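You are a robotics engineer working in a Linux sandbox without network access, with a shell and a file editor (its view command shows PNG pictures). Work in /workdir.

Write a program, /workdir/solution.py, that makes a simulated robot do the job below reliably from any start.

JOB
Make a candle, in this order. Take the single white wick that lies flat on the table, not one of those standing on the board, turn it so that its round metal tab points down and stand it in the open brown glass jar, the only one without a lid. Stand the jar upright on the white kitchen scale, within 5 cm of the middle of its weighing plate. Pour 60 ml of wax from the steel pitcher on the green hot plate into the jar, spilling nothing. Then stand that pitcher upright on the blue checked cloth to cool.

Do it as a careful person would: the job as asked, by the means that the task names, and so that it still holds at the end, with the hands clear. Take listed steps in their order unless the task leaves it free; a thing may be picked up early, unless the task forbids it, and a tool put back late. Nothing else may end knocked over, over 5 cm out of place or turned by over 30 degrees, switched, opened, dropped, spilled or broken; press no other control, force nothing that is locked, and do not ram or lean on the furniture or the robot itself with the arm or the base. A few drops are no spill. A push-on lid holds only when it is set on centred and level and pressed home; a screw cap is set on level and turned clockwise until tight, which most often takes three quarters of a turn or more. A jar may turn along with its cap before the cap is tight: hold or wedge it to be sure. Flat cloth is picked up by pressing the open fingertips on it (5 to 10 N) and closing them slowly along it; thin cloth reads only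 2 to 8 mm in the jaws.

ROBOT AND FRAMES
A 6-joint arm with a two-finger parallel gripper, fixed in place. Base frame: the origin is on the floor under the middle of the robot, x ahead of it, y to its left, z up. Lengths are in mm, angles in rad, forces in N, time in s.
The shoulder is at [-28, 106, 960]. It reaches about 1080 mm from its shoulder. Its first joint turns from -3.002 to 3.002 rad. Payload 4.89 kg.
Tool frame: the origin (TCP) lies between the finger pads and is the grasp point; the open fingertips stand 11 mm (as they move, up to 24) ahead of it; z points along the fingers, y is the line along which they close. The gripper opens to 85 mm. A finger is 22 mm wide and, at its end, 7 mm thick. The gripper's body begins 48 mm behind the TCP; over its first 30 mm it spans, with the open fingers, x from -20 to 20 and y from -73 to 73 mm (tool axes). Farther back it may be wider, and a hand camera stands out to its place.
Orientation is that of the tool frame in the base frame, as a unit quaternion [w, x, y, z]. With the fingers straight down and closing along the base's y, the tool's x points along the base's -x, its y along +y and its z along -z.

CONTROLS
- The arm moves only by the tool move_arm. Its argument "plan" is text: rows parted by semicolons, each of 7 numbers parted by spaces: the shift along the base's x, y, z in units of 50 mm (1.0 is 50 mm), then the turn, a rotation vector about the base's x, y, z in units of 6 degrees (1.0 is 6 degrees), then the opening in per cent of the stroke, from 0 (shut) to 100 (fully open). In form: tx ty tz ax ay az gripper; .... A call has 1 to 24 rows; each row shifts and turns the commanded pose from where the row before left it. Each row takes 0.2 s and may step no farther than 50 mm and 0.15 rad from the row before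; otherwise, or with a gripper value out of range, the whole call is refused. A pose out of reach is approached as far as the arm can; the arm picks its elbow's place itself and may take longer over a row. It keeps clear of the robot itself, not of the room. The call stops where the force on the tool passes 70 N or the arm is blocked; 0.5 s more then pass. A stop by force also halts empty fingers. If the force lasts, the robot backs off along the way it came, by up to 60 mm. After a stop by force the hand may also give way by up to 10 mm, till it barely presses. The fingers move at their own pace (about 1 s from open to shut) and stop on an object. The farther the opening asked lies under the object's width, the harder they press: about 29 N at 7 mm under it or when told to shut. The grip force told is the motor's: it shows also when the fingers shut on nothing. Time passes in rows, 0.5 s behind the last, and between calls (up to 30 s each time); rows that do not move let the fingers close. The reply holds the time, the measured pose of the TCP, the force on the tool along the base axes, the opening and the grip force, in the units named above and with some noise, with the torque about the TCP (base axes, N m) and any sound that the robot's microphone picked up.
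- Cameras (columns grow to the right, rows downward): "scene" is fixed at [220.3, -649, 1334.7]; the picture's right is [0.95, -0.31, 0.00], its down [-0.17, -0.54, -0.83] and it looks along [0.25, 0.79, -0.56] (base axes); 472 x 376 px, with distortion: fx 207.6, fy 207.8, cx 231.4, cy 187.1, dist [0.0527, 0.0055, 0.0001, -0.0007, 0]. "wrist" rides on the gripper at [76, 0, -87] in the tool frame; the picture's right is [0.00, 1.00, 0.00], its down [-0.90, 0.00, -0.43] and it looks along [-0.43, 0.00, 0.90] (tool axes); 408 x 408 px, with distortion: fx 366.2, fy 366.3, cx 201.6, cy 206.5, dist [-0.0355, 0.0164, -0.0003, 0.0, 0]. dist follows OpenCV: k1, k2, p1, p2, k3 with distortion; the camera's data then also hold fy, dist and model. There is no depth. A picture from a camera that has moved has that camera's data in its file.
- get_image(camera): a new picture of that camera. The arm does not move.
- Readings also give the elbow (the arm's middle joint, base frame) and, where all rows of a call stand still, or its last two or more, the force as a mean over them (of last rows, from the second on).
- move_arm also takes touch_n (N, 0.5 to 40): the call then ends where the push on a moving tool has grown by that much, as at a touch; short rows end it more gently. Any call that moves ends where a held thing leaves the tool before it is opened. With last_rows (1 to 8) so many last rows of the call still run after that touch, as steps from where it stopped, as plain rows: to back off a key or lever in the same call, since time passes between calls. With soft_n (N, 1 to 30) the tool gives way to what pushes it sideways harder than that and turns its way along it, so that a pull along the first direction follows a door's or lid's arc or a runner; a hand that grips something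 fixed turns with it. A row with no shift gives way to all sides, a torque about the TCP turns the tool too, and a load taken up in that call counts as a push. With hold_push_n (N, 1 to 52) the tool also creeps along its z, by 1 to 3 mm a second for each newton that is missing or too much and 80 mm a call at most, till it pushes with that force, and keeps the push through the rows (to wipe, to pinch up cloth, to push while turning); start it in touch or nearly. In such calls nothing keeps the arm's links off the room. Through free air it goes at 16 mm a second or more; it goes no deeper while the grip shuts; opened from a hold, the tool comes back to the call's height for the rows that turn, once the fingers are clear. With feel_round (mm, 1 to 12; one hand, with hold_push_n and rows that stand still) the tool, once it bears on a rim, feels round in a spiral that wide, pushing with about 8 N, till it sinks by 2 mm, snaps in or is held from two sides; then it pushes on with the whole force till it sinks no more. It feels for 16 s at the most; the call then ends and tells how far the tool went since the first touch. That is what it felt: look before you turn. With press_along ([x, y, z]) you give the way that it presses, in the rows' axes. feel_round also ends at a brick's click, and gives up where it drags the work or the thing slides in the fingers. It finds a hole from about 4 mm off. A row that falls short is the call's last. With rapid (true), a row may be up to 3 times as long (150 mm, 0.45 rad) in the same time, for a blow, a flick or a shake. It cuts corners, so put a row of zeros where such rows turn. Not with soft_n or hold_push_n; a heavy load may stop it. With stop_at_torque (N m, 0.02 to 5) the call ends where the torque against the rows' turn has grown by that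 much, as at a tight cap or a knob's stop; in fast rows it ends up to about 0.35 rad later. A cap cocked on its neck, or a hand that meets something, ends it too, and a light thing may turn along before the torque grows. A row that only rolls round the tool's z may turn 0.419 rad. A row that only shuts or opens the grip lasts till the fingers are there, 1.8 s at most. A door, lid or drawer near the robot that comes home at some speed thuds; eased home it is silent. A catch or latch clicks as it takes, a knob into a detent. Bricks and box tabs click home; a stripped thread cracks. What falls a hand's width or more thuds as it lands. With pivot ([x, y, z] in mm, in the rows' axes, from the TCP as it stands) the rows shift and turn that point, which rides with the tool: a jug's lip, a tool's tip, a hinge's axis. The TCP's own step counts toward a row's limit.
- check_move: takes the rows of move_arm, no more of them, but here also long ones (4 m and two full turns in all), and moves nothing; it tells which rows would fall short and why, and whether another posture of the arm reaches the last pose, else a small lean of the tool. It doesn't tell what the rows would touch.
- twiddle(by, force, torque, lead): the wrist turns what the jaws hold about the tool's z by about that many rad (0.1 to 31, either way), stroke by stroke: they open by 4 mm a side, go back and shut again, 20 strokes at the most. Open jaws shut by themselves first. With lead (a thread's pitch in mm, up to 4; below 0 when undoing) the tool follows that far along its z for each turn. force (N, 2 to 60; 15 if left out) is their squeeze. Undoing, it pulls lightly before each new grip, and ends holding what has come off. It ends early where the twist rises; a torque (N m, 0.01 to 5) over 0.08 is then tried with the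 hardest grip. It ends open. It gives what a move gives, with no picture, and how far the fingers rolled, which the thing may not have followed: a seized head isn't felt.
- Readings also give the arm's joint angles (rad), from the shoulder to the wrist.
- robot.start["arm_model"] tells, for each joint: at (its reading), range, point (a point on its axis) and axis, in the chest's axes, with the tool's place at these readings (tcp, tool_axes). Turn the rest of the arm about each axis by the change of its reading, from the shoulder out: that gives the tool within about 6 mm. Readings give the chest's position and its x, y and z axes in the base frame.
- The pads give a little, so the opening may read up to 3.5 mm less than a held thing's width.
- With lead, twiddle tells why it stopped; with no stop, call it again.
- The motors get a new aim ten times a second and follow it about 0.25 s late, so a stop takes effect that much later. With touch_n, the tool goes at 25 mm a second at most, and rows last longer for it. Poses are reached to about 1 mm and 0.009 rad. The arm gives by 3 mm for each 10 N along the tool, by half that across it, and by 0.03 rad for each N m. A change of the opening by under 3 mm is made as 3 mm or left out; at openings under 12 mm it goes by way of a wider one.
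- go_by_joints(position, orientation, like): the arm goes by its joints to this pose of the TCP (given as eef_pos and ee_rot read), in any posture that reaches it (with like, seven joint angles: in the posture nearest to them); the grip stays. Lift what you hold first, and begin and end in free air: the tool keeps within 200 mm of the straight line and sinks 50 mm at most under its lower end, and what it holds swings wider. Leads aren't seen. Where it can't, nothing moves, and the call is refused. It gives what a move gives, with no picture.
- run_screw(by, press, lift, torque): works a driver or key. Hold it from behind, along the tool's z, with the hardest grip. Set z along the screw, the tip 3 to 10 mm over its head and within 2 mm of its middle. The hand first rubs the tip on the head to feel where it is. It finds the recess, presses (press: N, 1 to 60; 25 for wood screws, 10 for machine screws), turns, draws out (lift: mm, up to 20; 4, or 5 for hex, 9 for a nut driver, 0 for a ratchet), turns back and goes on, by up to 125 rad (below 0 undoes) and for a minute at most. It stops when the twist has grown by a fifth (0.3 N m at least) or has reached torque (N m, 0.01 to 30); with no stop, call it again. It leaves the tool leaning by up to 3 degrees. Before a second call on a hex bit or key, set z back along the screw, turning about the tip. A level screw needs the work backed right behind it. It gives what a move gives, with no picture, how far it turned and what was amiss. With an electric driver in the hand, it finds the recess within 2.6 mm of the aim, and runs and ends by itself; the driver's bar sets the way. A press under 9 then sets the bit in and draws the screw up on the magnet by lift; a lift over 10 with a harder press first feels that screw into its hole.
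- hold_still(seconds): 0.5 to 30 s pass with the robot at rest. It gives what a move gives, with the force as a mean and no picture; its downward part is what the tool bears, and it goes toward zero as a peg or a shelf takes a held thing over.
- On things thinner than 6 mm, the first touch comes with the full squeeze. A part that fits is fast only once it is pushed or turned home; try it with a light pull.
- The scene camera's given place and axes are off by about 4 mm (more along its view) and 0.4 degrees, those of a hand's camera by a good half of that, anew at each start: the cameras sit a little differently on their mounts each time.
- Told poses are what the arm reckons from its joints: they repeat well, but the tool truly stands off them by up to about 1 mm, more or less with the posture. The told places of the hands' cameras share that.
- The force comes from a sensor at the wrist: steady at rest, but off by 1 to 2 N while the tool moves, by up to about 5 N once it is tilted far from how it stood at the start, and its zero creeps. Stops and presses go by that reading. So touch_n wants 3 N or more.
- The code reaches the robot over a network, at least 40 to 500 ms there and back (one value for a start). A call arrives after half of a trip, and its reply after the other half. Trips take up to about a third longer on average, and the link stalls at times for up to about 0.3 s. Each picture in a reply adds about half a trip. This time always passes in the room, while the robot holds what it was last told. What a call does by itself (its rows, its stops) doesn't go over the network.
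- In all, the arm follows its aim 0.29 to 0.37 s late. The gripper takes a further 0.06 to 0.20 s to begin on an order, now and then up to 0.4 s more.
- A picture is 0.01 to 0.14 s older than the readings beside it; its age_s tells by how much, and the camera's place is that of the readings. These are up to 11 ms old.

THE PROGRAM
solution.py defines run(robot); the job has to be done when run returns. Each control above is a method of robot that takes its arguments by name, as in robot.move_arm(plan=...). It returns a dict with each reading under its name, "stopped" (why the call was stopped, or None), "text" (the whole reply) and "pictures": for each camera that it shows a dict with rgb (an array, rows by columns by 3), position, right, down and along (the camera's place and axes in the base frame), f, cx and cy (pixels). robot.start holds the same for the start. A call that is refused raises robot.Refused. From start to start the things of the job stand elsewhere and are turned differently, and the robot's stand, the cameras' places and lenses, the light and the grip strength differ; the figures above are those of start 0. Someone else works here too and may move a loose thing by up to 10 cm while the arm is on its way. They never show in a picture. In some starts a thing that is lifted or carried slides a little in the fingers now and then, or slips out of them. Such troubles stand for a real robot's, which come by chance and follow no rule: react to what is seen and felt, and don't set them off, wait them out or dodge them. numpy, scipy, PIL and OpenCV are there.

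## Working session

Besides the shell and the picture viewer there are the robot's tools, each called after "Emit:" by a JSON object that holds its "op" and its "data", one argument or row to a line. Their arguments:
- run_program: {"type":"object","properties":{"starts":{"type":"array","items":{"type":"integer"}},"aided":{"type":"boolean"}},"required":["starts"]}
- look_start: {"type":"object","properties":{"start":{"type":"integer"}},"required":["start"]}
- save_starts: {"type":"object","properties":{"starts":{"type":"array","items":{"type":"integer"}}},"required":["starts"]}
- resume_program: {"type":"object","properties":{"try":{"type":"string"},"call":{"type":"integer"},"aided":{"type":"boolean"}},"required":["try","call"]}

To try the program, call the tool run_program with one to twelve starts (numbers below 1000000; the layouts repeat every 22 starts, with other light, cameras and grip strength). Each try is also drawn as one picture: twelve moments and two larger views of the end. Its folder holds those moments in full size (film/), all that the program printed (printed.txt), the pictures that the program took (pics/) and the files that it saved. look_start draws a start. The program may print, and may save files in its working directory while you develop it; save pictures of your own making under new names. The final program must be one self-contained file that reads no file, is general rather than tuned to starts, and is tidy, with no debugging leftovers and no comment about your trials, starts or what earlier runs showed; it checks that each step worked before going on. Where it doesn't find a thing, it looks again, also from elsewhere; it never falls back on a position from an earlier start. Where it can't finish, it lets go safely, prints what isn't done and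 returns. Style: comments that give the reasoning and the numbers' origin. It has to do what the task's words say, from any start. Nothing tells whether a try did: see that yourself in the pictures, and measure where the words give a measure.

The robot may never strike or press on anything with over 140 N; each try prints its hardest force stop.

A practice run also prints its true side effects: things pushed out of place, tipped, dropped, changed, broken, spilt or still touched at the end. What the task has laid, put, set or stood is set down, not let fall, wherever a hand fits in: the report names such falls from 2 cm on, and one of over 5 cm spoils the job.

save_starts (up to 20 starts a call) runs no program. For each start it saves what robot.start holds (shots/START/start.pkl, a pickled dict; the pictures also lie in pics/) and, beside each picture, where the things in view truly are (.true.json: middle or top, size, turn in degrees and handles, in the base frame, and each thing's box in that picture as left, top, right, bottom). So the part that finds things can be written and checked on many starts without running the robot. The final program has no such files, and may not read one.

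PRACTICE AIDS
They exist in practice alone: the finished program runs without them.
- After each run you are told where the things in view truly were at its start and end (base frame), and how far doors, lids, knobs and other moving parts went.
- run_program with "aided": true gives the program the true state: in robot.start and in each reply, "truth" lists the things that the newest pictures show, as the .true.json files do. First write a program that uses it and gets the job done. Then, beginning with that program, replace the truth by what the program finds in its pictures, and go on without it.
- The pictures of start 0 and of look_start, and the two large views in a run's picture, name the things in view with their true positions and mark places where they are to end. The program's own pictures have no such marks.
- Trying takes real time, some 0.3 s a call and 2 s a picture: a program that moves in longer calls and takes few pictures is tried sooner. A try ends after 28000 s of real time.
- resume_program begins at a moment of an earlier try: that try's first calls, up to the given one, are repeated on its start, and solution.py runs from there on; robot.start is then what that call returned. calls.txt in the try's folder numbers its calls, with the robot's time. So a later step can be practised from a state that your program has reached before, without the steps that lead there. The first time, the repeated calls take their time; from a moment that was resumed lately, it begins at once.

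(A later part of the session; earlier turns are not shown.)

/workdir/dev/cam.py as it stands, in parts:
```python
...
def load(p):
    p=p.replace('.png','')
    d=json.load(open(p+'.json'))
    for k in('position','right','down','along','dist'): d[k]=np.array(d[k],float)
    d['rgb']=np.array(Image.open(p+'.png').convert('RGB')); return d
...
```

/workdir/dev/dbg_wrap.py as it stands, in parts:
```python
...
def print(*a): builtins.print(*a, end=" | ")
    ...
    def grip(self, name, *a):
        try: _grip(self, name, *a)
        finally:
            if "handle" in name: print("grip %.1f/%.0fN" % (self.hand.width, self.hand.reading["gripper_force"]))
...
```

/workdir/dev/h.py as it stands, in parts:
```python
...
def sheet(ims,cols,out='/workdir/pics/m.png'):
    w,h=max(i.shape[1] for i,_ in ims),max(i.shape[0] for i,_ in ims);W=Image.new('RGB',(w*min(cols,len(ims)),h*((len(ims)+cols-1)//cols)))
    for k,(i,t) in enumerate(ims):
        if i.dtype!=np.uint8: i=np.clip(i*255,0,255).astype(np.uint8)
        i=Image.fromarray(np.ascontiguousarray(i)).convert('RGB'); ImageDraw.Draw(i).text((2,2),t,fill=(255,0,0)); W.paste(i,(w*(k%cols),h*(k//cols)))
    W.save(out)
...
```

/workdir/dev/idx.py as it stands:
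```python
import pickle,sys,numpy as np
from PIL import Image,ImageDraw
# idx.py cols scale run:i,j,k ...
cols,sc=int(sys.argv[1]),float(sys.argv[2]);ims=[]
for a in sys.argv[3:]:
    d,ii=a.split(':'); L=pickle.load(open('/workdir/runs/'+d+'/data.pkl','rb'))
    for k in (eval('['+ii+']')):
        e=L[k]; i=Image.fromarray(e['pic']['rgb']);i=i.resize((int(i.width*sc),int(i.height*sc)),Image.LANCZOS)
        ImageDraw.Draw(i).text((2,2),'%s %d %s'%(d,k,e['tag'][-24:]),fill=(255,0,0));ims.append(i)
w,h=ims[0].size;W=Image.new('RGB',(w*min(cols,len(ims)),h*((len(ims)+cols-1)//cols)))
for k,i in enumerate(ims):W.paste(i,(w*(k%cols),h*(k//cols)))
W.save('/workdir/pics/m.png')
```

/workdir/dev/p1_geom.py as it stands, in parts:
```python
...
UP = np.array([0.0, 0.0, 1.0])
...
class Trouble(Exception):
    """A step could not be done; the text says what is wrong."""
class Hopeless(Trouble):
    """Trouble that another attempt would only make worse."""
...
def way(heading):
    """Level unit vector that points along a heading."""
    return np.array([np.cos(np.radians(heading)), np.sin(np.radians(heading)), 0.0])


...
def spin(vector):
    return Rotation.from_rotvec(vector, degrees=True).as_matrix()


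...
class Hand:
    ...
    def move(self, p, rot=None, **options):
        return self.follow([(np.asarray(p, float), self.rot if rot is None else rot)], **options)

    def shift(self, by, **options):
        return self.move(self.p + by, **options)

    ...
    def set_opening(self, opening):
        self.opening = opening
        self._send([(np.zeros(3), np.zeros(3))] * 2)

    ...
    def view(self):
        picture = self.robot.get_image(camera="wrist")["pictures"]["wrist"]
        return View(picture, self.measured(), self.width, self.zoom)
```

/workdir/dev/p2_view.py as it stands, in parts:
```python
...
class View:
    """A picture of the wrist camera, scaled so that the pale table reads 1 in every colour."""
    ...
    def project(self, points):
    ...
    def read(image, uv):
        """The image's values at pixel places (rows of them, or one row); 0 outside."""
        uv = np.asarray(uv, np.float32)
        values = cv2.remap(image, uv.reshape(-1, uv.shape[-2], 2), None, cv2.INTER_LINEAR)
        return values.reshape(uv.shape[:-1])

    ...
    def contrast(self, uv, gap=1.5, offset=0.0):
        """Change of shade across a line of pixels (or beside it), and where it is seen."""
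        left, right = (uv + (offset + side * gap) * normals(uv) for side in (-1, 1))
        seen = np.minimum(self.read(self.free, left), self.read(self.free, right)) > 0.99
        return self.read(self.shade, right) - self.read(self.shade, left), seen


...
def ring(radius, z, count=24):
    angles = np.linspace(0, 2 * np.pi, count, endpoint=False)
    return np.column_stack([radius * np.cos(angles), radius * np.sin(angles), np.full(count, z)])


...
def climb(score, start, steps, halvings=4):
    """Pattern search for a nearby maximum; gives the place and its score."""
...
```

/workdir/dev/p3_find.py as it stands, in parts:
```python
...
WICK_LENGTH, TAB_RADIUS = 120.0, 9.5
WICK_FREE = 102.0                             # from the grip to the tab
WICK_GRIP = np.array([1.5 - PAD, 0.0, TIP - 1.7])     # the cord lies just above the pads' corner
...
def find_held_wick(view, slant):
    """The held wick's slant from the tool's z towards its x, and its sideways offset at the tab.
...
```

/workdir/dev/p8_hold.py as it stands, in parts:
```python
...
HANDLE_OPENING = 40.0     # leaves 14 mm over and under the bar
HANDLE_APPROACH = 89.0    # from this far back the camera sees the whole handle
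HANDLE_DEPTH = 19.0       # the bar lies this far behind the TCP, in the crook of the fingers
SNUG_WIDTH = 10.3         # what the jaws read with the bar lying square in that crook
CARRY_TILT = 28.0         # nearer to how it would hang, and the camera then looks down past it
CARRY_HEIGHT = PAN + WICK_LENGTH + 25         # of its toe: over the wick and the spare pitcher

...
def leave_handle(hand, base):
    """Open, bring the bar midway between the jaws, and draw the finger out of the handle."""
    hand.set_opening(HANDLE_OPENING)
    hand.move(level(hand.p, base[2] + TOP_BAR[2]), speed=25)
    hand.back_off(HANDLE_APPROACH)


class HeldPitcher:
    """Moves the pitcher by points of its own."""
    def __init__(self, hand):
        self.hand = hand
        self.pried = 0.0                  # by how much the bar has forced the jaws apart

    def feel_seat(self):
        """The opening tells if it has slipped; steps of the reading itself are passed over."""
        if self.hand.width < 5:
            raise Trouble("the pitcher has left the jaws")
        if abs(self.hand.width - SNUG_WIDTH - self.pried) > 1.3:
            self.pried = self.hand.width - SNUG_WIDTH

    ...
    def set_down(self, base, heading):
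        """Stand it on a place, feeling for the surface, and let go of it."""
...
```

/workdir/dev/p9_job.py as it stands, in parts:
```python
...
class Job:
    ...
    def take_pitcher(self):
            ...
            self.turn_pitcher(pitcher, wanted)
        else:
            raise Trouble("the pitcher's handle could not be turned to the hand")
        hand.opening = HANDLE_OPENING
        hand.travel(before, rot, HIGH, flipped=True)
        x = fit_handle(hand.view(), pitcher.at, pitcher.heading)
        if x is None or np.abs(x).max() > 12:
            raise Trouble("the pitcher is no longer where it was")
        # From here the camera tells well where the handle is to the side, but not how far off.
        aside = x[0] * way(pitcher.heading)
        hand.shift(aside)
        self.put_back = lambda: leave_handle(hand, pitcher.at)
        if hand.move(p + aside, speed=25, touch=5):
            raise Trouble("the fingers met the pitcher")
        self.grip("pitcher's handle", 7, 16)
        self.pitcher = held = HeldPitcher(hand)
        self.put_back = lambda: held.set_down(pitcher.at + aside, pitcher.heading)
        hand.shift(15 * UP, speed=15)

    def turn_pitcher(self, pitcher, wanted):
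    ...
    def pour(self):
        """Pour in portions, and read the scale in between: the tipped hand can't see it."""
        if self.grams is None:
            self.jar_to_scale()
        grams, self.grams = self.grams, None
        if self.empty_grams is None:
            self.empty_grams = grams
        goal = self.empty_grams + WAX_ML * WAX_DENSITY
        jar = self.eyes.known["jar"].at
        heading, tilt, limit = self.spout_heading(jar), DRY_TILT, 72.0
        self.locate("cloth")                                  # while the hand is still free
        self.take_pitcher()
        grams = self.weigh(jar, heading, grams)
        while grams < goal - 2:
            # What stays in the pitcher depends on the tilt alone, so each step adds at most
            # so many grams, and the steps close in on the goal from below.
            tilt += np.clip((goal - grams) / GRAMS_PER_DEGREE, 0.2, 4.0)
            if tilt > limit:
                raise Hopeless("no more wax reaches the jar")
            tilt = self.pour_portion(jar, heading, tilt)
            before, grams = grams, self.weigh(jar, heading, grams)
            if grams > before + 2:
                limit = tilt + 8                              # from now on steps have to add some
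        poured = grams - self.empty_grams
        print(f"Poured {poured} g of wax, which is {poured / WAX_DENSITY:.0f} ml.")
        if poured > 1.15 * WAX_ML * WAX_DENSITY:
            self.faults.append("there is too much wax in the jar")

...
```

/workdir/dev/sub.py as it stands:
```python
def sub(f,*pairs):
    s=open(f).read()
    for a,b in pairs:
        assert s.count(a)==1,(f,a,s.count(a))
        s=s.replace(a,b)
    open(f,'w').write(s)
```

```bash
cd /workdir && python3 dev/idx.py 4 1.0 052_start2015:10,11,12,13,16,17,18,19; sed -n '/^def find_held_wick/,/^def wick_lean/p' dev/p3_find.py
```

```text
def find_held_wick(view, slant):
    """The held wick's slant from the tool's z towards its x, and its sideways offset at the tab.

    It can only turn in the plane between the jaws, and is sought around the slant that it had.
    """
    p, rot = view.tool
    tab = ring(TAB_RADIUS, WICK_FREE, 32)

    def score(x):
        edge = WICK_GRIP + [0, x[1], 0] + tab @ spin([0, x[0], 0]).T
        change, seen = view.contrast(view.project(p + edge @ rot.T))
        return (np.tanh(np.abs(change) / 0.15) * seen).mean() - 0.008 * abs(x[0] - slant)

    x = max(product(np.arange(slant - 25, slant + 15, 0.75), range(-7, 8)), key=score)
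    x, value = climb(score, x, [0.4, 0.5], 2)
    return x if value > 0.55 else None


def wick_lean(view, jar):
```

View /workdir/pics/m.png

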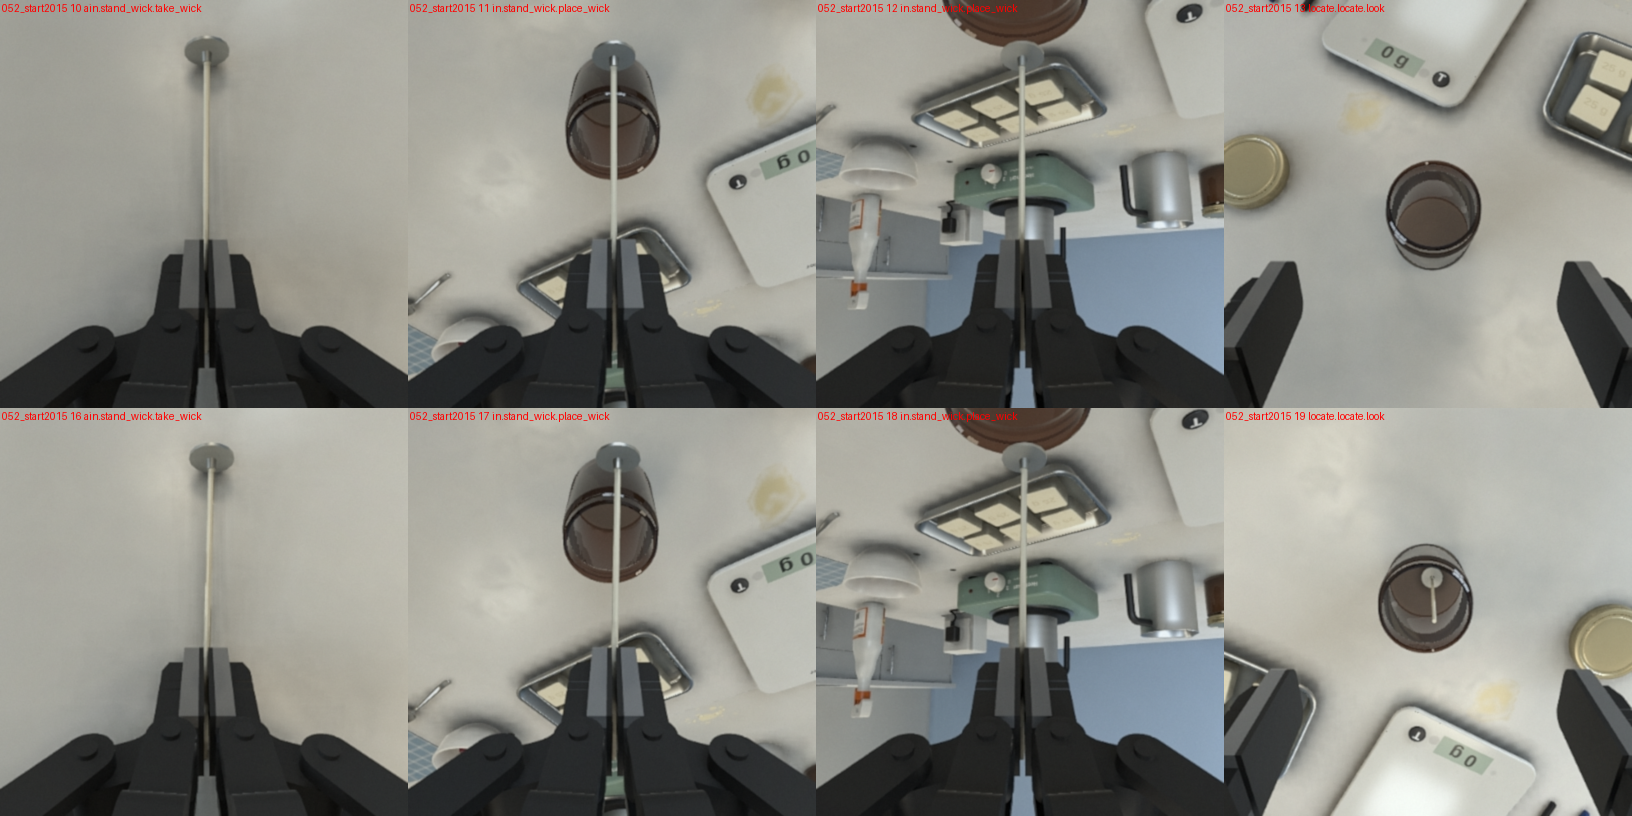

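```bash
cd /workdir && cat > dev/t52.py <<'E'
exec(open('/workdir/dev/h.py').read())
D=[]
for d in sorted(glob.glob('/workdir/runs/*')):
    try: L=pickle.load(open(d+'/data.pkl','rb'))
    except Exception: continue
    if not L or not isinstance(L[0],dict) or 'res' not in L[0]: continue
    first=None
    for i,e in enumerate(L):
        for n,r in e['res']:
            if n=='find_held_wick':
                if 'take_wick' in e['tag']: first=e
                elif first is not None:
                    D.append((d.split('/')[-1],first,e)); 
pickle.dump(D,open('/workdir/dev/held.pkl','wb'))
for n,a,b in D:
    g=lambda e:[r for k,r in e['res'] if k=='find_held_wick'][0]
    print(n,g(a),g(b))
E
python3 dev/t52.py; grep -n "WICK_GRIP\|WICK_FREE =\|TAB_RADIUS =" dev/p3_find.py | head
```

```text
035_start16 [48.4   1.75] [49.45  1.  ]
035_start17 [49.9  -2.75] [51.35 -3.  ]
035_start18 [48.75 -1.25] [47.2 -2.5]
035_start19 [48.55 -1.25] [48.5  -1.75]
035_start20 [48.2   2.75] [46.1  0. ]
035_start21 [49.5  -1.25] [50.55  0.25]
035_start8 [48.75  2.5 ] [47.75  2.5 ]
039_start22 None [48.75  1.75]
039_start23 [49.3  -0.75] [50.35  1.25]
039_start24 [49.3   3.75] [44.9  2.5]
039_start25 [48.55  6.5 ] [49.25  1.  ]
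039_start26 [50.05  6.  ] [48.85  2.75]
039_start27 [49.7   6.75] [49.25  5.25]
039_start28 [49.85  2.25] [48.65  0.  ]
039_start29 [48.55  4.75] [48.5 -1. ]
039_start30 [48.55  0.75] [47.95  1.75]
039_start31 [49.5  -2.75] [49.45  0.75]
039_start32 [49.3   2.75] [56.35 -7.5 ]
039_start33 [48.65  9.5 ] [44.45  1.5 ]
042_start21 [49.3  -1.75] [50.    1.75]
042_start4 [49.5  1.5] [48.9  -1.25]
046_start22 None [49.9  6.5]
046_start4 [49.7  2.5] [49.05 -1.5 ]
047_start23 [49.15 -1.25] [47.95 -0.25]
047_start24 [50.05  2.5 ] [46.8   3.25]
047_start25 [48.95 10.  ] [47.2  1.5]
047_start8 [50.05  5.75] [48.85  3.5 ]
048_start1013 [48.55  4.5 ] [47.95  2.  ]
048_start1014 [48.2  4.5] [48.15 -1.  ]
048_start1020 [50.25  1.  ] [46.05  2.  ]
052_start2004 [49.7 -2. ] [49.8  1.5]
052_start2013 [48.95  7.75] [50.4  2.5]
052_start2015 [48.95  1.5 ] [28.45 -6.75]
052_start2015 [49.9  4. ] [49.1   4.25]
052_start2030 [49.3   1.25] [47.55 -1.75]
052_start2042 [49.85 -1.75] [46.95  1.5 ]
052_start2057 None [50.05 -7.  ]
17:WICK_LENGTH, TAB_RADIUS = 120.0, 9.5
18:WICK_FREE = 102.0                             # from the grip to the tab
19:WICK_GRIP = np.array([1.5 - PAD, 0.0, TIP - 1.7])     # the cord lies just above the pads' corner
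178:        edge = WICK_GRIP + [0, x[1], 0] + tab @ spin([0, x[0], 0]).T
```

```bash
cd /workdir && cat > dev/t53.py <<'E'
exec(open('/workdir/dev/h.py').read())
D=pickle.load(open('/workdir/dev/held.pkl','rb'))
ims=[]
def V(e): return View(e['pic'],e['pose'],e['width'],e.get('zoom',1))
for n,a,b in D:
    prev=52.0
    for e in (a,b):
        v=V(e); x=find_held_wick(v,prev); p,rot=v.tool
        im=cv2.resize(e['pic']['rgb'][10:130,150:260],None,fx=1.5,fy=1.5,interpolation=cv2.INTER_CUBIC)
        if x is not None:
            uv=v.project(p+(WICK_GRIP+[0,x[1],0]+ring(TAB_RADIUS,WICK_FREE,16)@spin([0,x[0],0]).T)@rot.T)
            for u,w in (uv-[150,10])*1.5:
                if 0<=u<164 and 0<=w<179: im[int(w),int(u)]=(255,0,0)
            prev=x[0]
        ims.append((im,n[4:].replace('start','')+' '+str(None if x is None else np.round(x,1))))
sheet(ims,10)
E
python3 dev/t53.py
```

```text
(no output)
```

View /workdir/pics/m.png

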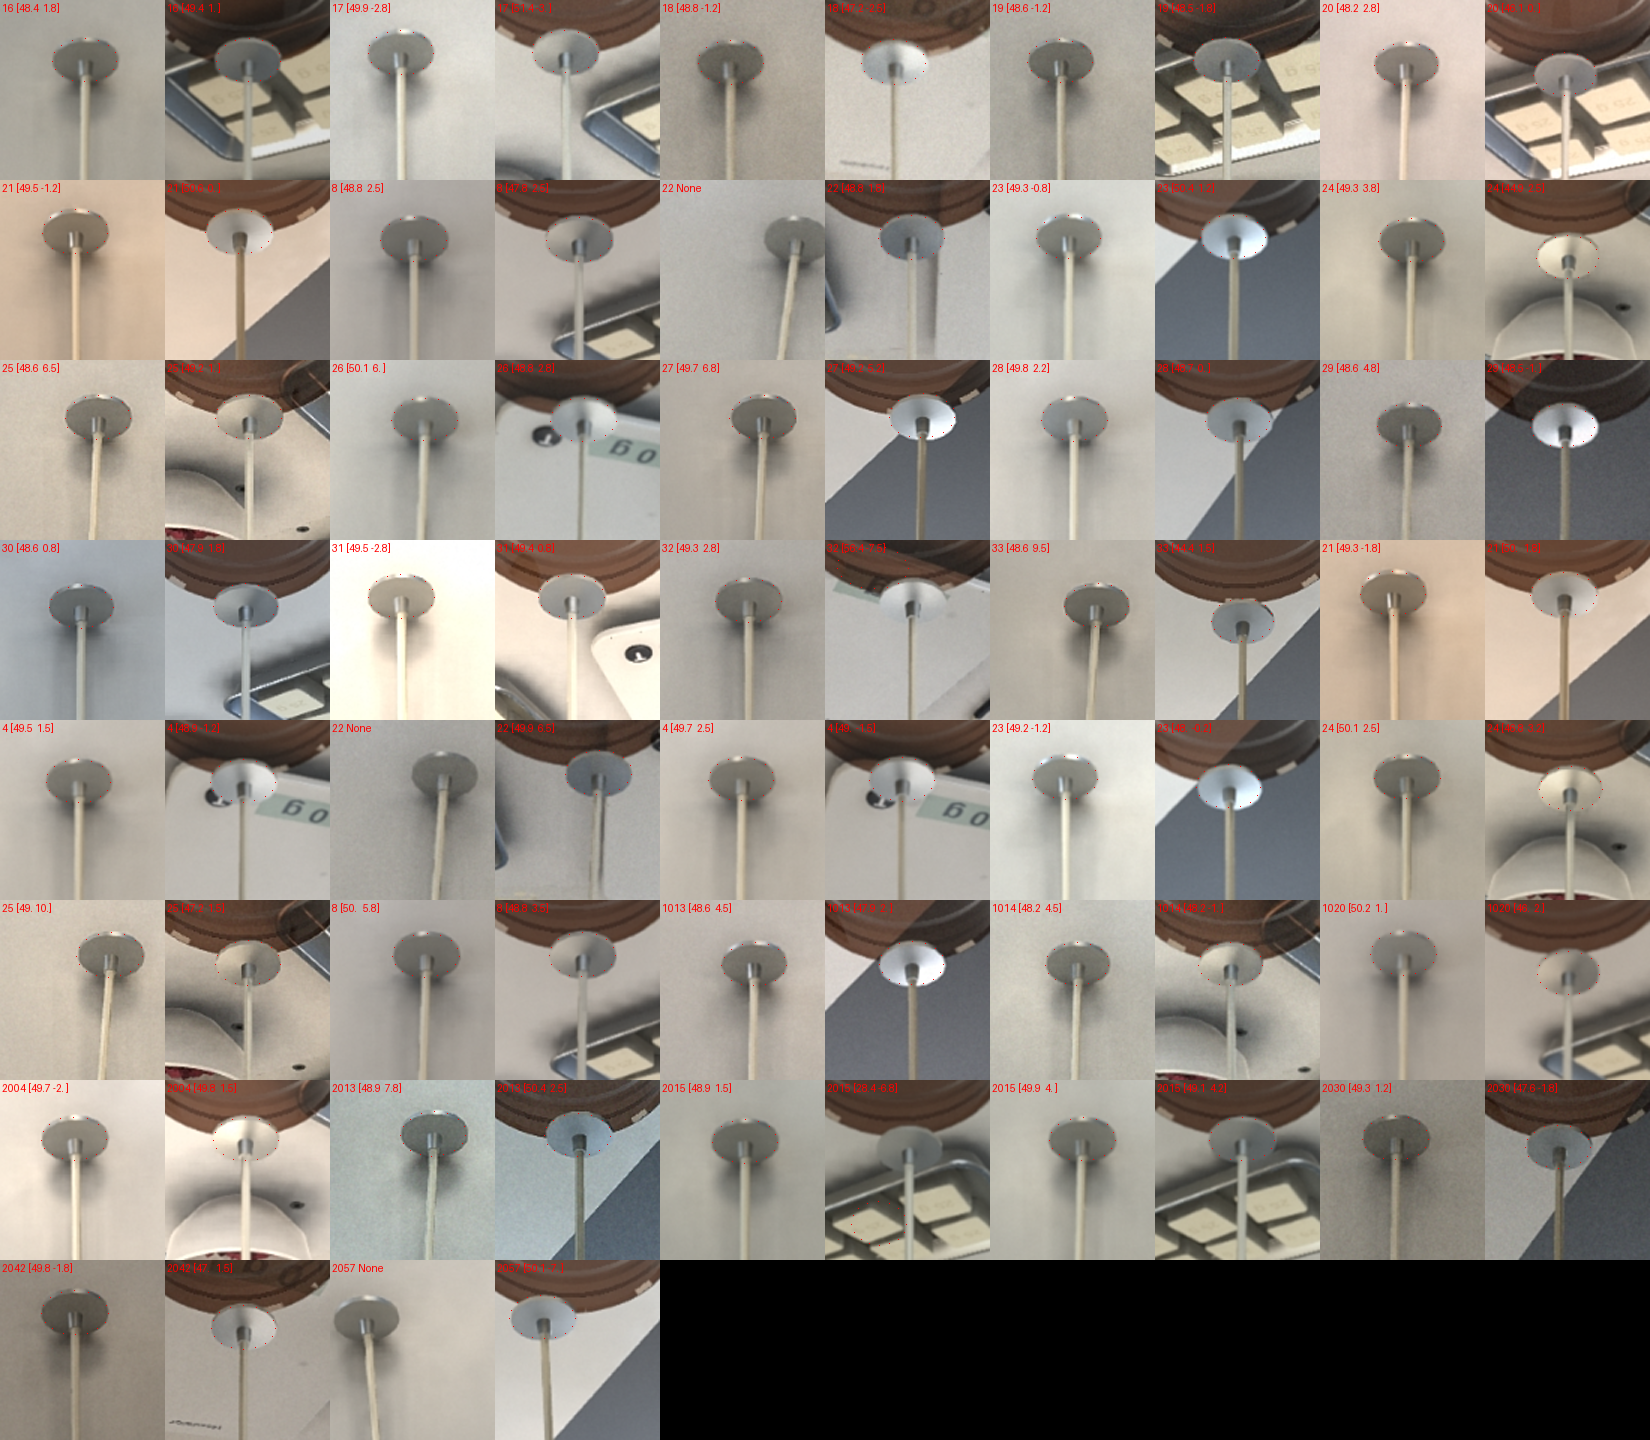

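```bash
cd /workdir && cat > dev/t54.py <<'E'
exec(open('/workdir/dev/h.py').read())
def find_held_wick2(view, slant, dbg=False):
    p, rot = view.tool
    rim, face = (ring(radius, WICK_FREE, 32) for radius in (TAB_RADIUS, 0.65 * TAB_RADIUS))
    cords = [np.linspace([0, side, WICK_FREE - 40], [0, side, WICK_FREE - 8], 16) for side in (-1.15, 1.15)]

    def edge(line, x):
        line = WICK_GRIP + (line + line[:, 2:] / WICK_FREE * [0, x[1], 0]) @ spin([0, x[0], 0]).T
        change, seen = view.contrast(view.project(p + line @ rot.T))
        return (np.tanh(np.abs(change) / 0.15) * seen).mean()

    def score(x):
        return (edge(rim, x) - A * edge(face, x) + B * sum(edge(c, x) for c in cords) - 0.01 * abs(x[0] - slant))

    G=list(product(np.arange(slant - 25, slant + 15, 0.75), range(-14, 15)))
    S=np.array([score(g) for g in G]); x=G[S.argmax()]
    far=np.array([np.hypot((g[0]-x[0])*1.7,g[1]-x[1])>7 for g in G])
    x, value = climb(score, x, [0.4, 0.5], 2)
    return x, value, S[far].max()
D=pickle.load(open('/workdir/dev/held.pkl','rb'))
def V(e): return View(e['pic'],e['pose'],e['width'],e.get('zoom',1))
for A,B in ((0.6,0.2),):
  print(A,B)
  for n,a,b in D:
    t=time.time()
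    x,v,w=find_held_wick2(V(a),52.); x2,v2,w2=find_held_wick2(V(b),x[0])
    print(n[4:],np.round(x,1),'%.2f/%.2f'%(v,w),np.round(x2,1),'%.2f/%.2f'%(v2,w2),'%.1fs'%(time.time()-t))
E
python3 dev/t54.py
```

```text
0.6 0.2
start16 [48.4  1.5] 1.00/0.38 [49.4  0.5] 1.02/0.68 1.7s
start17 [49.8 -3.2] 0.91/0.38 [51.3 -3.2] 0.88/0.54 1.7s
start18 [49. -2.] 0.95/0.40 [47.4 -3. ] 0.79/0.45 1.8s
start19 [48.6 -1.5] 0.95/0.42 [48.5 -2. ] 1.05/0.68 1.7s
start20 [48.2  2.5] 0.97/0.41 [46.1  0. ] 1.02/0.66 1.6s
start21 [49.5 -1.5] 0.92/0.40 [50.4  0.2] 0.97/0.39 1.7s
start8 [48.8  2.8] 1.00/0.35 [47.8  2.8] 0.99/0.54 1.8s
start22 [46.3  9.8] 0.23/0.17 [48.9  1.8] 0.86/0.54 1.8s
start23 [49.3 -1. ] 0.94/0.34 [50.4  1.5] 1.18/0.44 1.7s
start24 [49.3  3.8] 1.03/0.36 [44.8  2.8] 0.84/0.44 1.8s
start25 [48.8  6.5] 1.03/0.35 [49.2  1. ] 1.00/0.41 1.8s
start26 [50.1  6. ] 0.98/0.34 [49.1  2.2] 0.91/0.45 1.8s
start27 [49.9  7. ] 1.03/0.36 [49.1  5.2] 1.02/0.44 1.7s
start28 [50.   2.2] 0.96/0.36 [48.7  0. ] 1.03/0.44 1.7s
start29 [48.6  4.8] 1.03/0.36 [48.3 -1. ] 1.20/0.50 1.7s
start30 [49.   0.5] 1.02/0.40 [48.2  1.8] 1.04/0.45 1.8s
start31 [49.5 -3. ] 0.89/0.31 [49.4  0.8] 0.91/0.45 1.8s
start32 [49.3  3. ] 0.96/0.34 [48.5  3. ] 0.71/0.48 1.9s
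start33 [48.8  9.8] 0.99/0.46 [44.6  1.5] 0.96/0.49 1.8s
start21 [49.3 -2. ] 0.96/0.35 [50.  2.] 0.92/0.40 1.8s
start4 [49.5  1.5] 1.00/0.33 [48.6 -2. ] 0.87/0.49 1.7s
start22 [50. 12.] 0.94/0.32 [50.   6.8] 1.00/0.48 1.8s
start4 [49.7  2.5] 1.02/0.34 [49.1 -2. ] 0.88/0.49 1.8s
start23 [49.3 -1.5] 0.97/0.37 [47.8 -0.2] 1.16/0.45 1.8s
start24 [50.   2.2] 1.04/0.39 [46.6  3.2] 0.74/0.43 1.7s
start25 [49.  10.2] 0.99/0.39 [47.2  1.5] 0.89/0.48 1.7s
start8 [50.2  6. ] 1.00/0.32 [48.9  3.8] 0.98/0.50 1.7s
start1013 [48.8  4.5] 0.97/0.34 [47.8  2.2] 1.16/0.47 1.8s
start1014 [48.2  4.5] 0.99/0.40 [48.2 -1. ] 0.87/0.53 1.8s
start1020 [50.2  0.8] 0.84/0.29 [46.  2.] 0.85/0.48 1.8s
start2004 [49.7 -2.2] 0.97/0.39 [49.8  1.5] 0.82/0.44 1.8s
start2013 [48.9  8. ] 1.01/0.42 [50.4  3. ] 0.95/0.50 1.9s
start2015 [48.9  1.5] 1.00/0.40 [46.8  3.5] 0.81/0.67 1.8s
start2015 [49.9  3.8] 1.03/0.39 [49.3  4.2] 0.90/0.56 1.8s
start2030 [49.3  1.2] 1.01/0.38 [47.6 -2. ] 0.98/0.50 1.8s
start2042 [50.1 -2.2] 0.97/0.40 [47.2  1.2] 0.89/0.48 1.8s
start2057 [ 48.  -12.8] 0.79/0.34 [50. -7.] 1.03/0.48 1.8s
```

```bash
cd /workdir && mkdir -p dev/v53 && cp dev/p*.py dev/v53/ && python3 - <<'E'
exec(open('dev/sub.py').read())
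sub('dev/p3_find.py',
('''    It can only turn in the plane between the jaws, and is sought around the slant that it had.
    """
    p, rot = view.tool
    tab = ring(TAB_RADIUS, WICK_FREE, 32)

    def score(x):
        edge = WICK_GRIP + [0, x[1], 0] + tab @ spin([0, x[0], 0]).T
        change, seen = view.contrast(view.project(p + edge @ rot.T))
        return (np.tanh(np.abs(change) / 0.15) * seen).mean() - 0.008 * abs(x[0] - slant)

    x = max(product(np.arange(slant - 25, slant + 15, 0.75), range(-7, 8)), key=score)
    x, value = climb(score, x, [0.4, 0.5], 2)
    return x if value > 0.55 else None
''','''    It can only turn in the plane between the jaws, and is sought around the slant that it had.
    Unlike the clutter behind it, the tab has a smooth face and the cord leading up to it.
    """
    p, rot = view.tool
    rim, face = (ring(share * TAB_RADIUS, WICK_FREE, 32) for share in (1, 0.65))
    cord = [np.linspace([0, side, WICK_FREE - 40], [0, side, WICK_FREE - 8], 32)
            for side in (-1.15, 1.15)]
    lines, weights = np.array([rim, face, *cord]), np.array([1, -0.6, 0.2, 0.2])

    def score(x):
        bent = lines + lines[..., 2:] / WICK_FREE * [0, x[1], 0]
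        placed = p + (WICK_GRIP + bent @ spin([0, x[0], 0]).T) @ rot.T
        change, seen = view.contrast(view.project(placed))
        return weights @ (np.tanh(np.abs(change) / 0.15) * seen).mean(1) - 0.01 * abs(x[0] - slant)

    x = max(product(np.arange(slant - 25, slant + 15, 0.75), range(-17, 18)), key=score)
    x, value = climb(score, x, [0.4, 0.5], 2)
    return x if value > 0.6 else None
'''))
sub('dev/p9_job.py',
('''        # From here the camera tells well where the handle is to the side, but not how far off.
        aside = x[0] * way(pitcher.heading)
        hand.shift(aside)
        self.put_back = lambda: leave_handle(hand, pitcher.at)
        if hand.move(p + aside, speed=25, touch=5):
            raise Trouble("the fingers met the pitcher")
        self.grip("pitcher's handle", 7, 16)
        self.pitcher = held = HeldPitcher(hand)
        self.put_back = lambda: held.set_down(pitcher.at + aside, pitcher.heading)
        hand.shift(15 * UP, speed=15)
''','''        # From above, the black handle merges with the black plate; this side view corrects it.
        off = upright @ [x[0], x[1], 0]
        hand.shift(off)
        self.put_back = lambda: leave_handle(hand, pitcher.at)
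        if hand.move(p + off, speed=25, touch=5):
            raise Trouble("the fingers met the pitcher")
        # A bar that stops short of the crook wedges the jaws open; a few mm deeper do no harm.
        for _ in range(3):
            hand.shift(3.5 * rot[:, 2], speed=15)
            self.grip("pitcher's handle", 7, 17)
            if hand.width < SNUG_WIDTH + WIDTH_STEP:
                break
            hand.set_opening(HANDLE_OPENING)
        else:
            raise Trouble("the handle does not lie snug in the fingers")
        self.pitcher = held = HeldPitcher(hand)
        self.put_back = lambda: held.set_down(pitcher.at + off, pitcher.heading)
        hand.shift(15 * UP, speed=15)
'''),
('''            if tilt > limit:
                raise Hopeless("no more wax reaches the jar")
''','''            if tilt > limit:
                # After a slip the tilt is only reckoned, and a new grip may still help.
                raise (Trouble if self.pitcher.pried else Hopeless)("no more wax reaches the jar")
'''))
sub('dev/p8_hold.py',
('''SNUG_WIDTH = 10.3         # what the jaws read with the bar lying square in that crook
''','''SNUG_WIDTH = 10.3         # what the jaws read with the bar lying square in that crook
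WIDTH_STEP = 1.3          # that reading varies by up to so much without the bar having moved
'''),
('''        """The opening tells if it has slipped; steps of the reading itself are passed over."""''','''        """The opening tells if it has slipped."""'''),
('- self.pried) > 1.3:','- self.pried) > WIDTH_STEP:'))
E
cat > dev/t55.py <<'E'
exec(open('/workdir/dev/h.py').read())
D=pickle.load(open('/workdir/dev/held.pkl','rb'))
def V(e): return View(e['pic'],e['pose'],e['width'],e.get('zoom',1))
t=time.time()
for n,a,b in D:
    x=find_held_wick(V(a),52.); x2=find_held_wick(V(b),52. if x is None else x[0])
    print(n[9:],x if x is None else np.round(x,1),x2 if x2 is None else np.round(x2,1),end='; ')
print(time.time()-t)
E
python3 dev/t55.py; sh dev/build.sh dbg_wrap.py; awk 'length>100' dev/p*.py
```

```text
16 [48.4  1.5] [49.6  1. ]; 17 [49.8 -3.2] [51.3 -3.2]; 18 [49. -2.] [47.4 -3. ]; 19 [48.6 -1.5] [48.5 -2. ]; 20 [48.2  2.5] [46.1  0. ]; 21 [49.5 -1.5] [50.6  0.2]; 8 [48.8  2.8] [47.8  2.8]; 22 [48.9 18.8] [48.9  1.8]; 23 [49.3 -1. ] [50.4  1.5]; 24 [49.3  3.8] [44.8  2.8]; 25 [48.8  6.5] [49.2  1. ]; 26 [50.1  6. ] [49.1  2.2]; 27 [49.9  7. ] [49.1  5.2]; 28 [50.   2.2] [48.7  0. ]; 29 [48.6  4.8] [48.3 -1. ]; 30 [49.   0.5] [48.2  2. ]; 31 [49.5 -3. ] [49.4  0.8]; 32 [49.3  3. ] [48.5  3. ]; 33 [48.8  9.8] [44.6  1.5]; 21 [49.3 -2. ] [50.  2.]; 4 [49.5  1.5] [48.6 -2. ]; 22 [50. 12.] [50.   6.8]; 4 [49.7  2.5] [49. -2.]; 23 [49.3 -1.5] [47.8 -0.2]; 24 [50.   2.2] [46.6  3.2]; 25 [49.  10.2] [47.2  1.5]; 8 [50.2  6. ] [48.9  3.8]; 1013 [48.8  4.5] [47.8  2.2]; 1014 [48.2  4.5] [48.2 -1.2]; 1020 [50.2  0.8] [46.  2.]; 2004 [49.7 -2.2] [49.8  1.5]; 2013 [48.9  8. ] [50.4  3. ]; 2015 [48.9  1.5] [46.8  3.5]; 2015 [49.9  3.8] [49.1  4.2]; 2030 [49.3  1.2] [47.6 -2.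 ]; 2042 [50.1 -2.2] [47.2  1.2]; 2057 [ 48.  -12.8] [50. -7.]; 20.97579860687256
1566 ../solution.py
```

Emit:
{"op": "run_program", "data": {
  "starts": [2057,3014,3017,3018,3019]
}}

```text
start 2057: the program ran to its end; ended at 432 s after 187 calls; force stops 0; side effects: none; picture: runs/054_start2057/film.png
truly, at the start (base frame, mm): waxed wick middle [495.0, 106.0, 745.0], turned -90.0 degrees; candle jar middle [434.0, 240.0, 783.0], turned 116.0 degrees; kitchen scale pan top [778.0, 490.0, 758.0], turned -90.0 degrees; pouring pitcher middle [1040.0, 90.0, 871.0], turned -139.0 degrees; cleaning cloth middle [700.0, -237.0, 741.0], its own corners [[565.0, -115.0, 741.0], [579.0, -371.0, 741.0], [834.0, -360.0, 741.0], [823.0, -101.0, 742.0]], 100% lying open; teaspoon middle [660.0, -20.0, 747.0], turned -80.0 degrees
truly, at the end (base frame, mm): candle jar middle [796.0, 498.0, 801.0], turned 37.0 degrees; kitchen scale pan top [778.0, 490.0, 758.0], turned -90.0 degrees; pouring pitcher middle [683.0, -248.0, 798.0], turned 56.0 degrees; cleaning cloth middle [700.0, -237.0, 741.0], its own corners [[565.0, -115.0, 741.0], [579.0, -371.0, 741.0], [834.0, -360.0, 741.0], [823.0, -101.0, 742.0]], 100% lying open; teaspoon middle [660.0, -20.0, 747.0], turned -80.0 degrees; petal bowl middle [770.0, -10.0, 768.0], turned -90.0 degrees; spray bottle trigger middle [992.0, -355.0, 965.0], turned to -0.0 degrees (shut 0.0, open 20.0)
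truly, parts that move: heat dial turns from 0 (shut) to 150 (open) degrees: 0 at the start, 0 to 0 on the way, 0 at the end; kitchen scale tare button slides from 0 (shut) to 2 (open) mm: -0 at the start, -0 to -0 on the way, -0 at the end; spray bottle trigger turns from 0 (shut) to 20 (open) degrees: -0 at the start, -0 to -0 on the way, -0 at the end
grip 9.8/25N | 196>53.0/52.9 w9.0 +0.27 -0.11 | 196>56.9/56.8 w9.0 +0.19 -0.04 | 229>58.5/58.4 w9.0 +0.24 -0.06 | 245>58.8/58.8 w9.0 -0.41 +0.16 +0.07 | Poured 52 g of wax, which is 59 ml. | The candle is made. | pics 37 zoom 1.015 sink [-5.0, -5.0, -5.0, -5.5, -4.5, -4.5, -5.0, -4.0] lean [2, 0] |

start 3014: the program ran to its end; ended at 414 s after 161 calls; force stops 0; side effects: none; picture: runs/054_start3014/film.png
truly, at the start (base frame, mm): waxed wick middle [545.0, 6.0, 745.0], turned -90.0 degrees; candle jar middle [622.0, 293.0, 783.0], turned -77.0 degrees; kitchen scale pan top [828.0, 390.0, 758.0], turned -90.0 degrees; pouring pitcher middle [1051.0, -19.0, 871.0], turned -17.0 degrees; cleaning cloth middle [750.0, -337.0, 741.0], its own corners [[615.0, -215.0, 741.0], [629.0, -471.0, 741.0], [884.0, -460.0, 741.0], [873.0, -201.0, 742.0]], 100% lying open; teaspoon middle [710.0, -120.0, 747.0], turned -80.0 degrees; petal bowl middle [820.0, -110.0, 768.0], turned -90.0 degrees; soy wax block middle [778.0, 72.0, 751.0], turned -84.0 degrees; soy wax block middle [775.0, 130.0, 751.0], turned -82.0 degrees; soy wax block middle [828.0, 72.0, 751.0], turned -90.0 degrees; wax tray middle [800.0, 130.0, 749.0], turned -87.0 degrees
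truly, at the end (base frame, mm): candle jar middle [845.0, 391.0, 801.0], turned -49.0 degrees; kitchen scale pan top [828.0, 390.0, 758.0], turned -90.0 degrees; pouring pitcher middle [735.0, -351.0, 798.0], turned 49.0 degrees; cleaning cloth middle [751.0, -336.0, 741.0], its own corners [[615.0, -214.0, 741.0], [629.0, -469.0, 741.0], [884.0, -459.0, 741.0], [874.0, -200.0, 742.0]], 100% lying open; teaspoon middle [710.0, -120.0, 747.0], turned -80.0 degrees; petal bowl middle [820.0, -110.0, 768.0], turned -90.0 degrees; spray bottle trigger middle [1043.0, -454.0, 965.0], turned to -0.0 degrees (shut 0.0, open 20.0)
truly, parts that move: kitchen scale tare button slides from 0 (shut) to 2 (open) mm: -0 at the start, -0 to -0 on the way, -0 at the end; heat dial turns from 0 (shut) to 150 (open) degrees: 0 at the start, 0 to 0 on the way, 0 at the end; spray bottle trigger turns from 0 (shut) to 20 (open) degrees: -0 at the start, -0 to -0 on the way, -0 at the end
grip 9.2/35N | 196>53.0/53.0 w8.8 +0.08 -0.01 | 196>57.0/57.1 w8.8 -0.27 +0.07 | 224>59.1/59.1 w8.8 +0.33 -0.01 | 243>59.6/59.5 w8.8 +0.08 -0.07 | Poured 53 g of wax, which is 60 ml. | The candle is made. | pics 31 zoom 1.018 sink [-0.5, 0.0, -0.5, 0.0] lean [0, 3] |

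start 3017: the program ran to its end; ended at 410 s after 175 calls; force stops 0; side effects: none; picture: runs/054_start3017/film.png
truly, at the start (base frame, mm): waxed wick middle [495.0, 56.0, 745.0], turned -90.0 degrees; candle jar middle [610.0, 124.0, 783.0], turned 93.0 degrees; kitchen scale pan top [778.0, 440.0, 758.0], turned -90.0 degrees; pouring pitcher middle [1040.0, 39.0, 871.0], turned 36.0 degrees; cleaning cloth middle [700.0, -287.0, 741.0], its own corners [[565.0, -165.0, 741.0], [579.0, -421.0, 741.0], [834.0, -410.0, 741.0], [823.0, -151.0, 742.0]], 100% lying open; jar lid middle [500.0, 500.0, 747.0], turned -90.0 degrees
truly, at the end (base frame, mm): candle jar middle [796.0, 442.0, 801.0], turned 165.0 degrees; kitchen scale pan top [778.0, 440.0, 758.0], turned -90.0 degrees; pouring pitcher middle [689.0, -304.0, 798.0], turned 51.0 degrees; cleaning cloth middle [700.0, -287.0, 741.0], its own corners [[565.0, -165.0, 741.0], [579.0, -421.0, 741.0], [834.0, -410.0, 741.0], [823.0, -151.0, 742.0]], 100% lying open; teaspoon middle [660.0, -70.0, 747.0], turned -80.0 degrees; petal bowl middle [770.0, -60.0, 768.0], turned -90.0 degrees; spray bottle trigger middle [993.0, -404.0, 965.0], turned to -0.0 degrees (shut 0.0, open 20.0)
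truly, parts that move: heat dial turns from 0 (shut) to 150 (open) degrees: 0 at the start, 0 to 0 on the way, 0 at the end; kitchen scale tare button slides from 0 (shut) to 2 (open) mm: -0 at the start, -0 to -0 on the way, -0 at the end; spray bottle trigger turns from 0 (shut) to 20 (open) degrees: -0 at the start, -0 to -0 on the way, -0 at the end
grip 9.5/30N | 196>53.0/52.9 w9.2 -0.08 -0.00 | 196>56.9/57.0 w9.2 -0.30 +0.27 -0.21 +0.20 +0.03 | 196>61.0/60.9 w8.8 -0.26 -0.05 | Poured 77 g of wax, which is 88 ml. | Not done: there is too much wax in the jar | pics 36 zoom 1.032 sink [-0.5, 0.0, 0.0, 0.5, 0.0, 0.5, 0.5, 0.5] lean [0, 3] |

start 3018: the program ran to its end; ended at 418 s after 164 calls; force stops 0; side effects: none; picture: runs/054_start3018/film.png
truly, at the start (base frame, mm): waxed wick middle [545.0, 106.0, 745.0], turned -90.0 degrees; candle jar middle [583.0, 405.0, 783.0], turned 79.0 degrees; kitchen scale pan top [828.0, 490.0, 758.0], turned -90.0 degrees; pouring pitcher middle [1059.0, 86.0, 871.0], turned 82.0 degrees; cleaning cloth middle [750.0, -237.0, 741.0], its own corners [[615.0, -115.0, 741.0], [629.0, -371.0, 741.0], [884.0, -360.0, 741.0], [873.0, -101.0, 742.0]], 100% lying open; soy wax block middle [778.0, 172.0, 751.0], turned -84.0 degrees; soy wax block middle [775.0, 230.0, 751.0], turned -82.0 degrees; soy wax block middle [772.0, 288.0, 751.0], turned -93.0 degrees; wax tray middle [800.0, 230.0, 749.0], turned -87.0 degrees; teaspoon middle [710.0, -20.0, 747.0], turned -80.0 degrees; soy wax block middle [828.0, 172.0, 751.0], turned -90.0 degrees; soy wax block middle [825.0, 230.0, 751.0], turned -88.0 degrees; soy wax block middle [822.0, 288.0, 751.0], turned -86.0 degrees; kitchen scale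 tare button middle [724.0, 435.0, 759.0], slid to -0.0 (shut 0.0, open 2.0); petal bowl middle [820.0, -10.0, 768.0], turned -90.0 degrees
truly, at the end (base frame, mm): candle jar middle [845.0, 491.0, 801.0], turned 93.0 degrees; kitchen scale pan top [828.0, 490.0, 758.0], turned -90.0 degrees; pouring pitcher middle [738.0, -253.0, 798.0], turned 58.0 degrees; cleaning cloth middle [750.0, -236.0, 741.0], its own corners [[615.0, -115.0, 741.0], [629.0, -369.0, 741.0], [884.0, -360.0, 741.0], [874.0, -100.0, 742.0]], 100% lying open; teaspoon middle [710.0, -20.0, 747.0], turned -80.0 degrees; petal bowl middle [820.0, -10.0, 768.0], turned -90.0 degrees
truly, parts that move: kitchen scale tare button slides from 0 (shut) to 2 (open) mm: -0 at the start, -0 to -0 on the way, -0 at the end; heat dial turns from 0 (shut) to 150 (open) degrees: 0 at the start, 0 to 0 on the way, 0 at the end
grip 9.6/37N | 196>53.0/53.1 w8.9 -0.43 +0.08 | 196>57.1/57.0 w8.9 +0.14 -0.31 +0.37 -0.12 | 224>59.0/59.1 w8.9 +0.14 +0.09 | 244>59.5/59.3 w8.9 +0.07 -0.32 +0.21 +0.17 -0.24 | Poured 54 g of wax, which is 61 ml. | The candle is made. | pics 32 zoom 1.005 sink [0.0, -0.5, -0.5, -1.0, -1.0] lean [2, 0] |

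start 3019: the program ran to its end; ended at 402 s after 185 calls; force stops 0; side effects: none; picture: runs/054_start3019/film.png
truly, at the start (base frame, mm): waxed wick middle [445.0, 6.0, 745.0], turned -90.0 degrees; candle jar middle [365.0, 284.0, 783.0], turned 152.0 degrees; kitchen scale pan top [728.0, 390.0, 758.0], turned -90.0 degrees; pouring pitcher middle [990.0, -14.0, 871.0], turned 16.0 degrees; cleaning cloth middle [650.0, -337.0, 741.0], its own corners [[515.0, -215.0, 741.0], [529.0, -471.0, 741.0], [784.0, -460.0, 741.0], [773.0, -201.0, 742.0]], 100% lying open; soy wax block middle [678.0, 72.0, 751.0], turned -84.0 degrees; soy wax block middle [675.0, 130.0, 751.0], turned -82.0 degrees; soy wax block middle [672.0, 188.0, 751.0], turned -93.0 degrees; wax tray middle [700.0, 130.0, 749.0], turned -87.0 degrees; soy wax block middle [728.0, 72.0, 751.0], turned -90.0 degrees; soy wax block middle [725.0, 130.0, 751.0], turned -88.0 degrees; soy wax block middle [722.0, 188.0, 751.0], turned -86.0 degrees; teaspoon middle [610.0, -120.0, 747.0], turned -80.0 degrees; petal bowl middle [720.0, -110.0, 768.0], turned -90.0 degrees
truly, at the end (base frame, mm): candle jar middle [744.0, 388.0, 801.0], turned 164.0 degrees; kitchen scale pan top [728.0, 390.0, 758.0], turned -90.0 degrees; pouring pitcher middle [629.0, -349.0, 798.0], turned 47.0 degrees; cleaning cloth middle [651.0, -336.0, 741.0], its own corners [[515.0, -215.0, 741.0], [529.0, -469.0, 741.0], [784.0, -460.0, 741.0], [774.0, -201.0, 742.0]], 100% lying open; teaspoon middle [610.0, -120.0, 747.0], turned -80.0 degrees; petal bowl middle [720.0, -110.0, 768.0], turned -90.0 degrees; spray bottle trigger middle [942.0, -455.0, 965.0], turned to -0.0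 degrees (shut 0.0, open 20.0)
truly, parts that move: heat dial turns from 0 (shut) to 150 (open) degrees: 0 at the start, 0 to 0 on the way, 0 at the end; kitchen scale tare button slides from 0 (shut) to 2 (open) mm: -0 at the start, -0 to -0 on the way, -0 at the end; spray bottle trigger turns from 0 (shut) to 20 (open) degrees: -0 at the start, -0 to -0 on the way, -0 at the end
grip 9.3/22N | 196>53.0/52.9 w8.7 +0.03 -0.05 | 215>55.8/55.7 w8.7 -0.10 -0.12 | 244>56.1/56.1 w8.7 -0.03 +0.15 | Poured 55 g of wax, which is 62 ml. | The candle is made. | pics 39 zoom 1.018 sink [0.0, 1.5, 3.5, 3.0, 6.5, 0.0, 0.0, 0.5, 0.5] lean [2, 0] |
```

```bash
cd /workdir && python3 - <<'E'
exec(open('dev/sub.py').read())
sub('dev/p9_job.py',
('''        if hand.move(p + off, speed=25, touch=5):
            raise Trouble("the fingers met the pitcher")
        # A bar that stops short of the crook wedges the jaws open; a few mm deeper do no harm.
        for _ in range(3):
            hand.shift(3.5 * rot[:, 2], speed=15)
            self.grip("pitcher's handle", 7, 17)
            if hand.width < SNUG_WIDTH + WIDTH_STEP:
                break
''','''        for deeper in (0, 4, 8):              # a bar short of the crook wedges the jaws open
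            if hand.move(p + off + deeper * rot[:, 2], speed=25, touch=5):
                raise Trouble("the fingers met the pitcher")
            self.grip("pitcher's handle", 7, 17)
            if hand.width < SNUG_WIDTH:
                break
'''),
('''                raise (Trouble if self.pitcher.pried else Hopeless)("no more wax reaches the jar")
''','''                trouble = Trouble if self.pitcher.pried > 1 else Hopeless
                raise trouble("no more wax reaches the jar")
'''))
sub('dev/p8_hold.py',
('''HANDLE_APPROACH = 89.0 ''','''HANDLE_APPROACH = 90.0 '''),
('''HANDLE_DEPTH = 19.0 ''','''HANDLE_DEPTH = 20.5 '''),
('''SNUG_WIDTH = 10.3         # what the jaws read with the bar lying square in that crook
WIDTH_STEP = 1.3          # that reading varies by up to so much without the bar having moved
''','''SNUG_WIDTH = 11.5         # the jaws read less than this with the bar lying square in that crook
'''),
('''        self.pried = 0.0                  # by how much the bar has forced the jaws apart
''','''        self.narrowest = hand.width
        self.pried = 0.0                  # by how much the bar has forced the jaws apart since
'''),
('''        """The opening tells if it has slipped."""
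        if self.hand.width < 5:
            raise Trouble("the pitcher has left the jaws")
        if abs(self.hand.width - SNUG_WIDTH - self.pried) > WIDTH_STEP:
            self.pried = self.hand.width - SNUG_WIDTH
''','''        """The opening tells if it has slipped.

        Widening counts at once.  The first mm of narrowing is passed over: it may be the pads
        settling, and tipping further for it would pour too much.
        """
        width = self.hand.width
        if width < 5:
            raise Trouble("the pitcher has left the jaws")
        self.narrowest = min(self.narrowest, width)
        self.pried = np.clip(self.pried, width - self.narrowest, width - self.narrowest + 1.3)
'''))
E
python3 - <<'E'
import pickle,glob,numpy as np
for d in sorted(glob.glob('/workdir/runs/05[24]*')):
    L=pickle.load(open(d+'/data.pkl','rb'))
    print(d[-14:],[e['width'] for e in L if 'look_past' in e['tag']])
E
sh dev/build.sh dbg_wrap.py; awk 'length>100' dev/p*.py
```

```text
/052_start2004 [9.7, 9.7, 9.7, 9.7, 9.7, 9.7]
/052_start2013 [10.0, 10.0, 10.0, 10.0, 10.0]
/052_start2015 [9.6, 9.3, 9.3, 9.3, 9.3]
/052_start2030 [10.2, 10.2, 9.9, 9.9, 9.9, 9.9]
/052_start2042 [13.2, 12.8, 12.8, 12.4, 12.4, 12.0, 12.0, 12.0, 12.0]
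/052_start2057 [14.8, 14.8, 14.8, 14.8, 14.8, 14.8]
/054_start2057 [9.0, 9.0, 9.0, 9.0, 9.0]
/054_start3014 [9.2, 8.8, 8.8, 8.8, 8.8]
/054_start3017 [9.2, 9.2, 9.2, 8.8]
/054_start3018 [8.9, 8.9, 8.9, 8.9, 8.9, 8.9]
/054_start3019 [8.7, 8.7, 8.7, 8.7]
1570 ../solution.py
```

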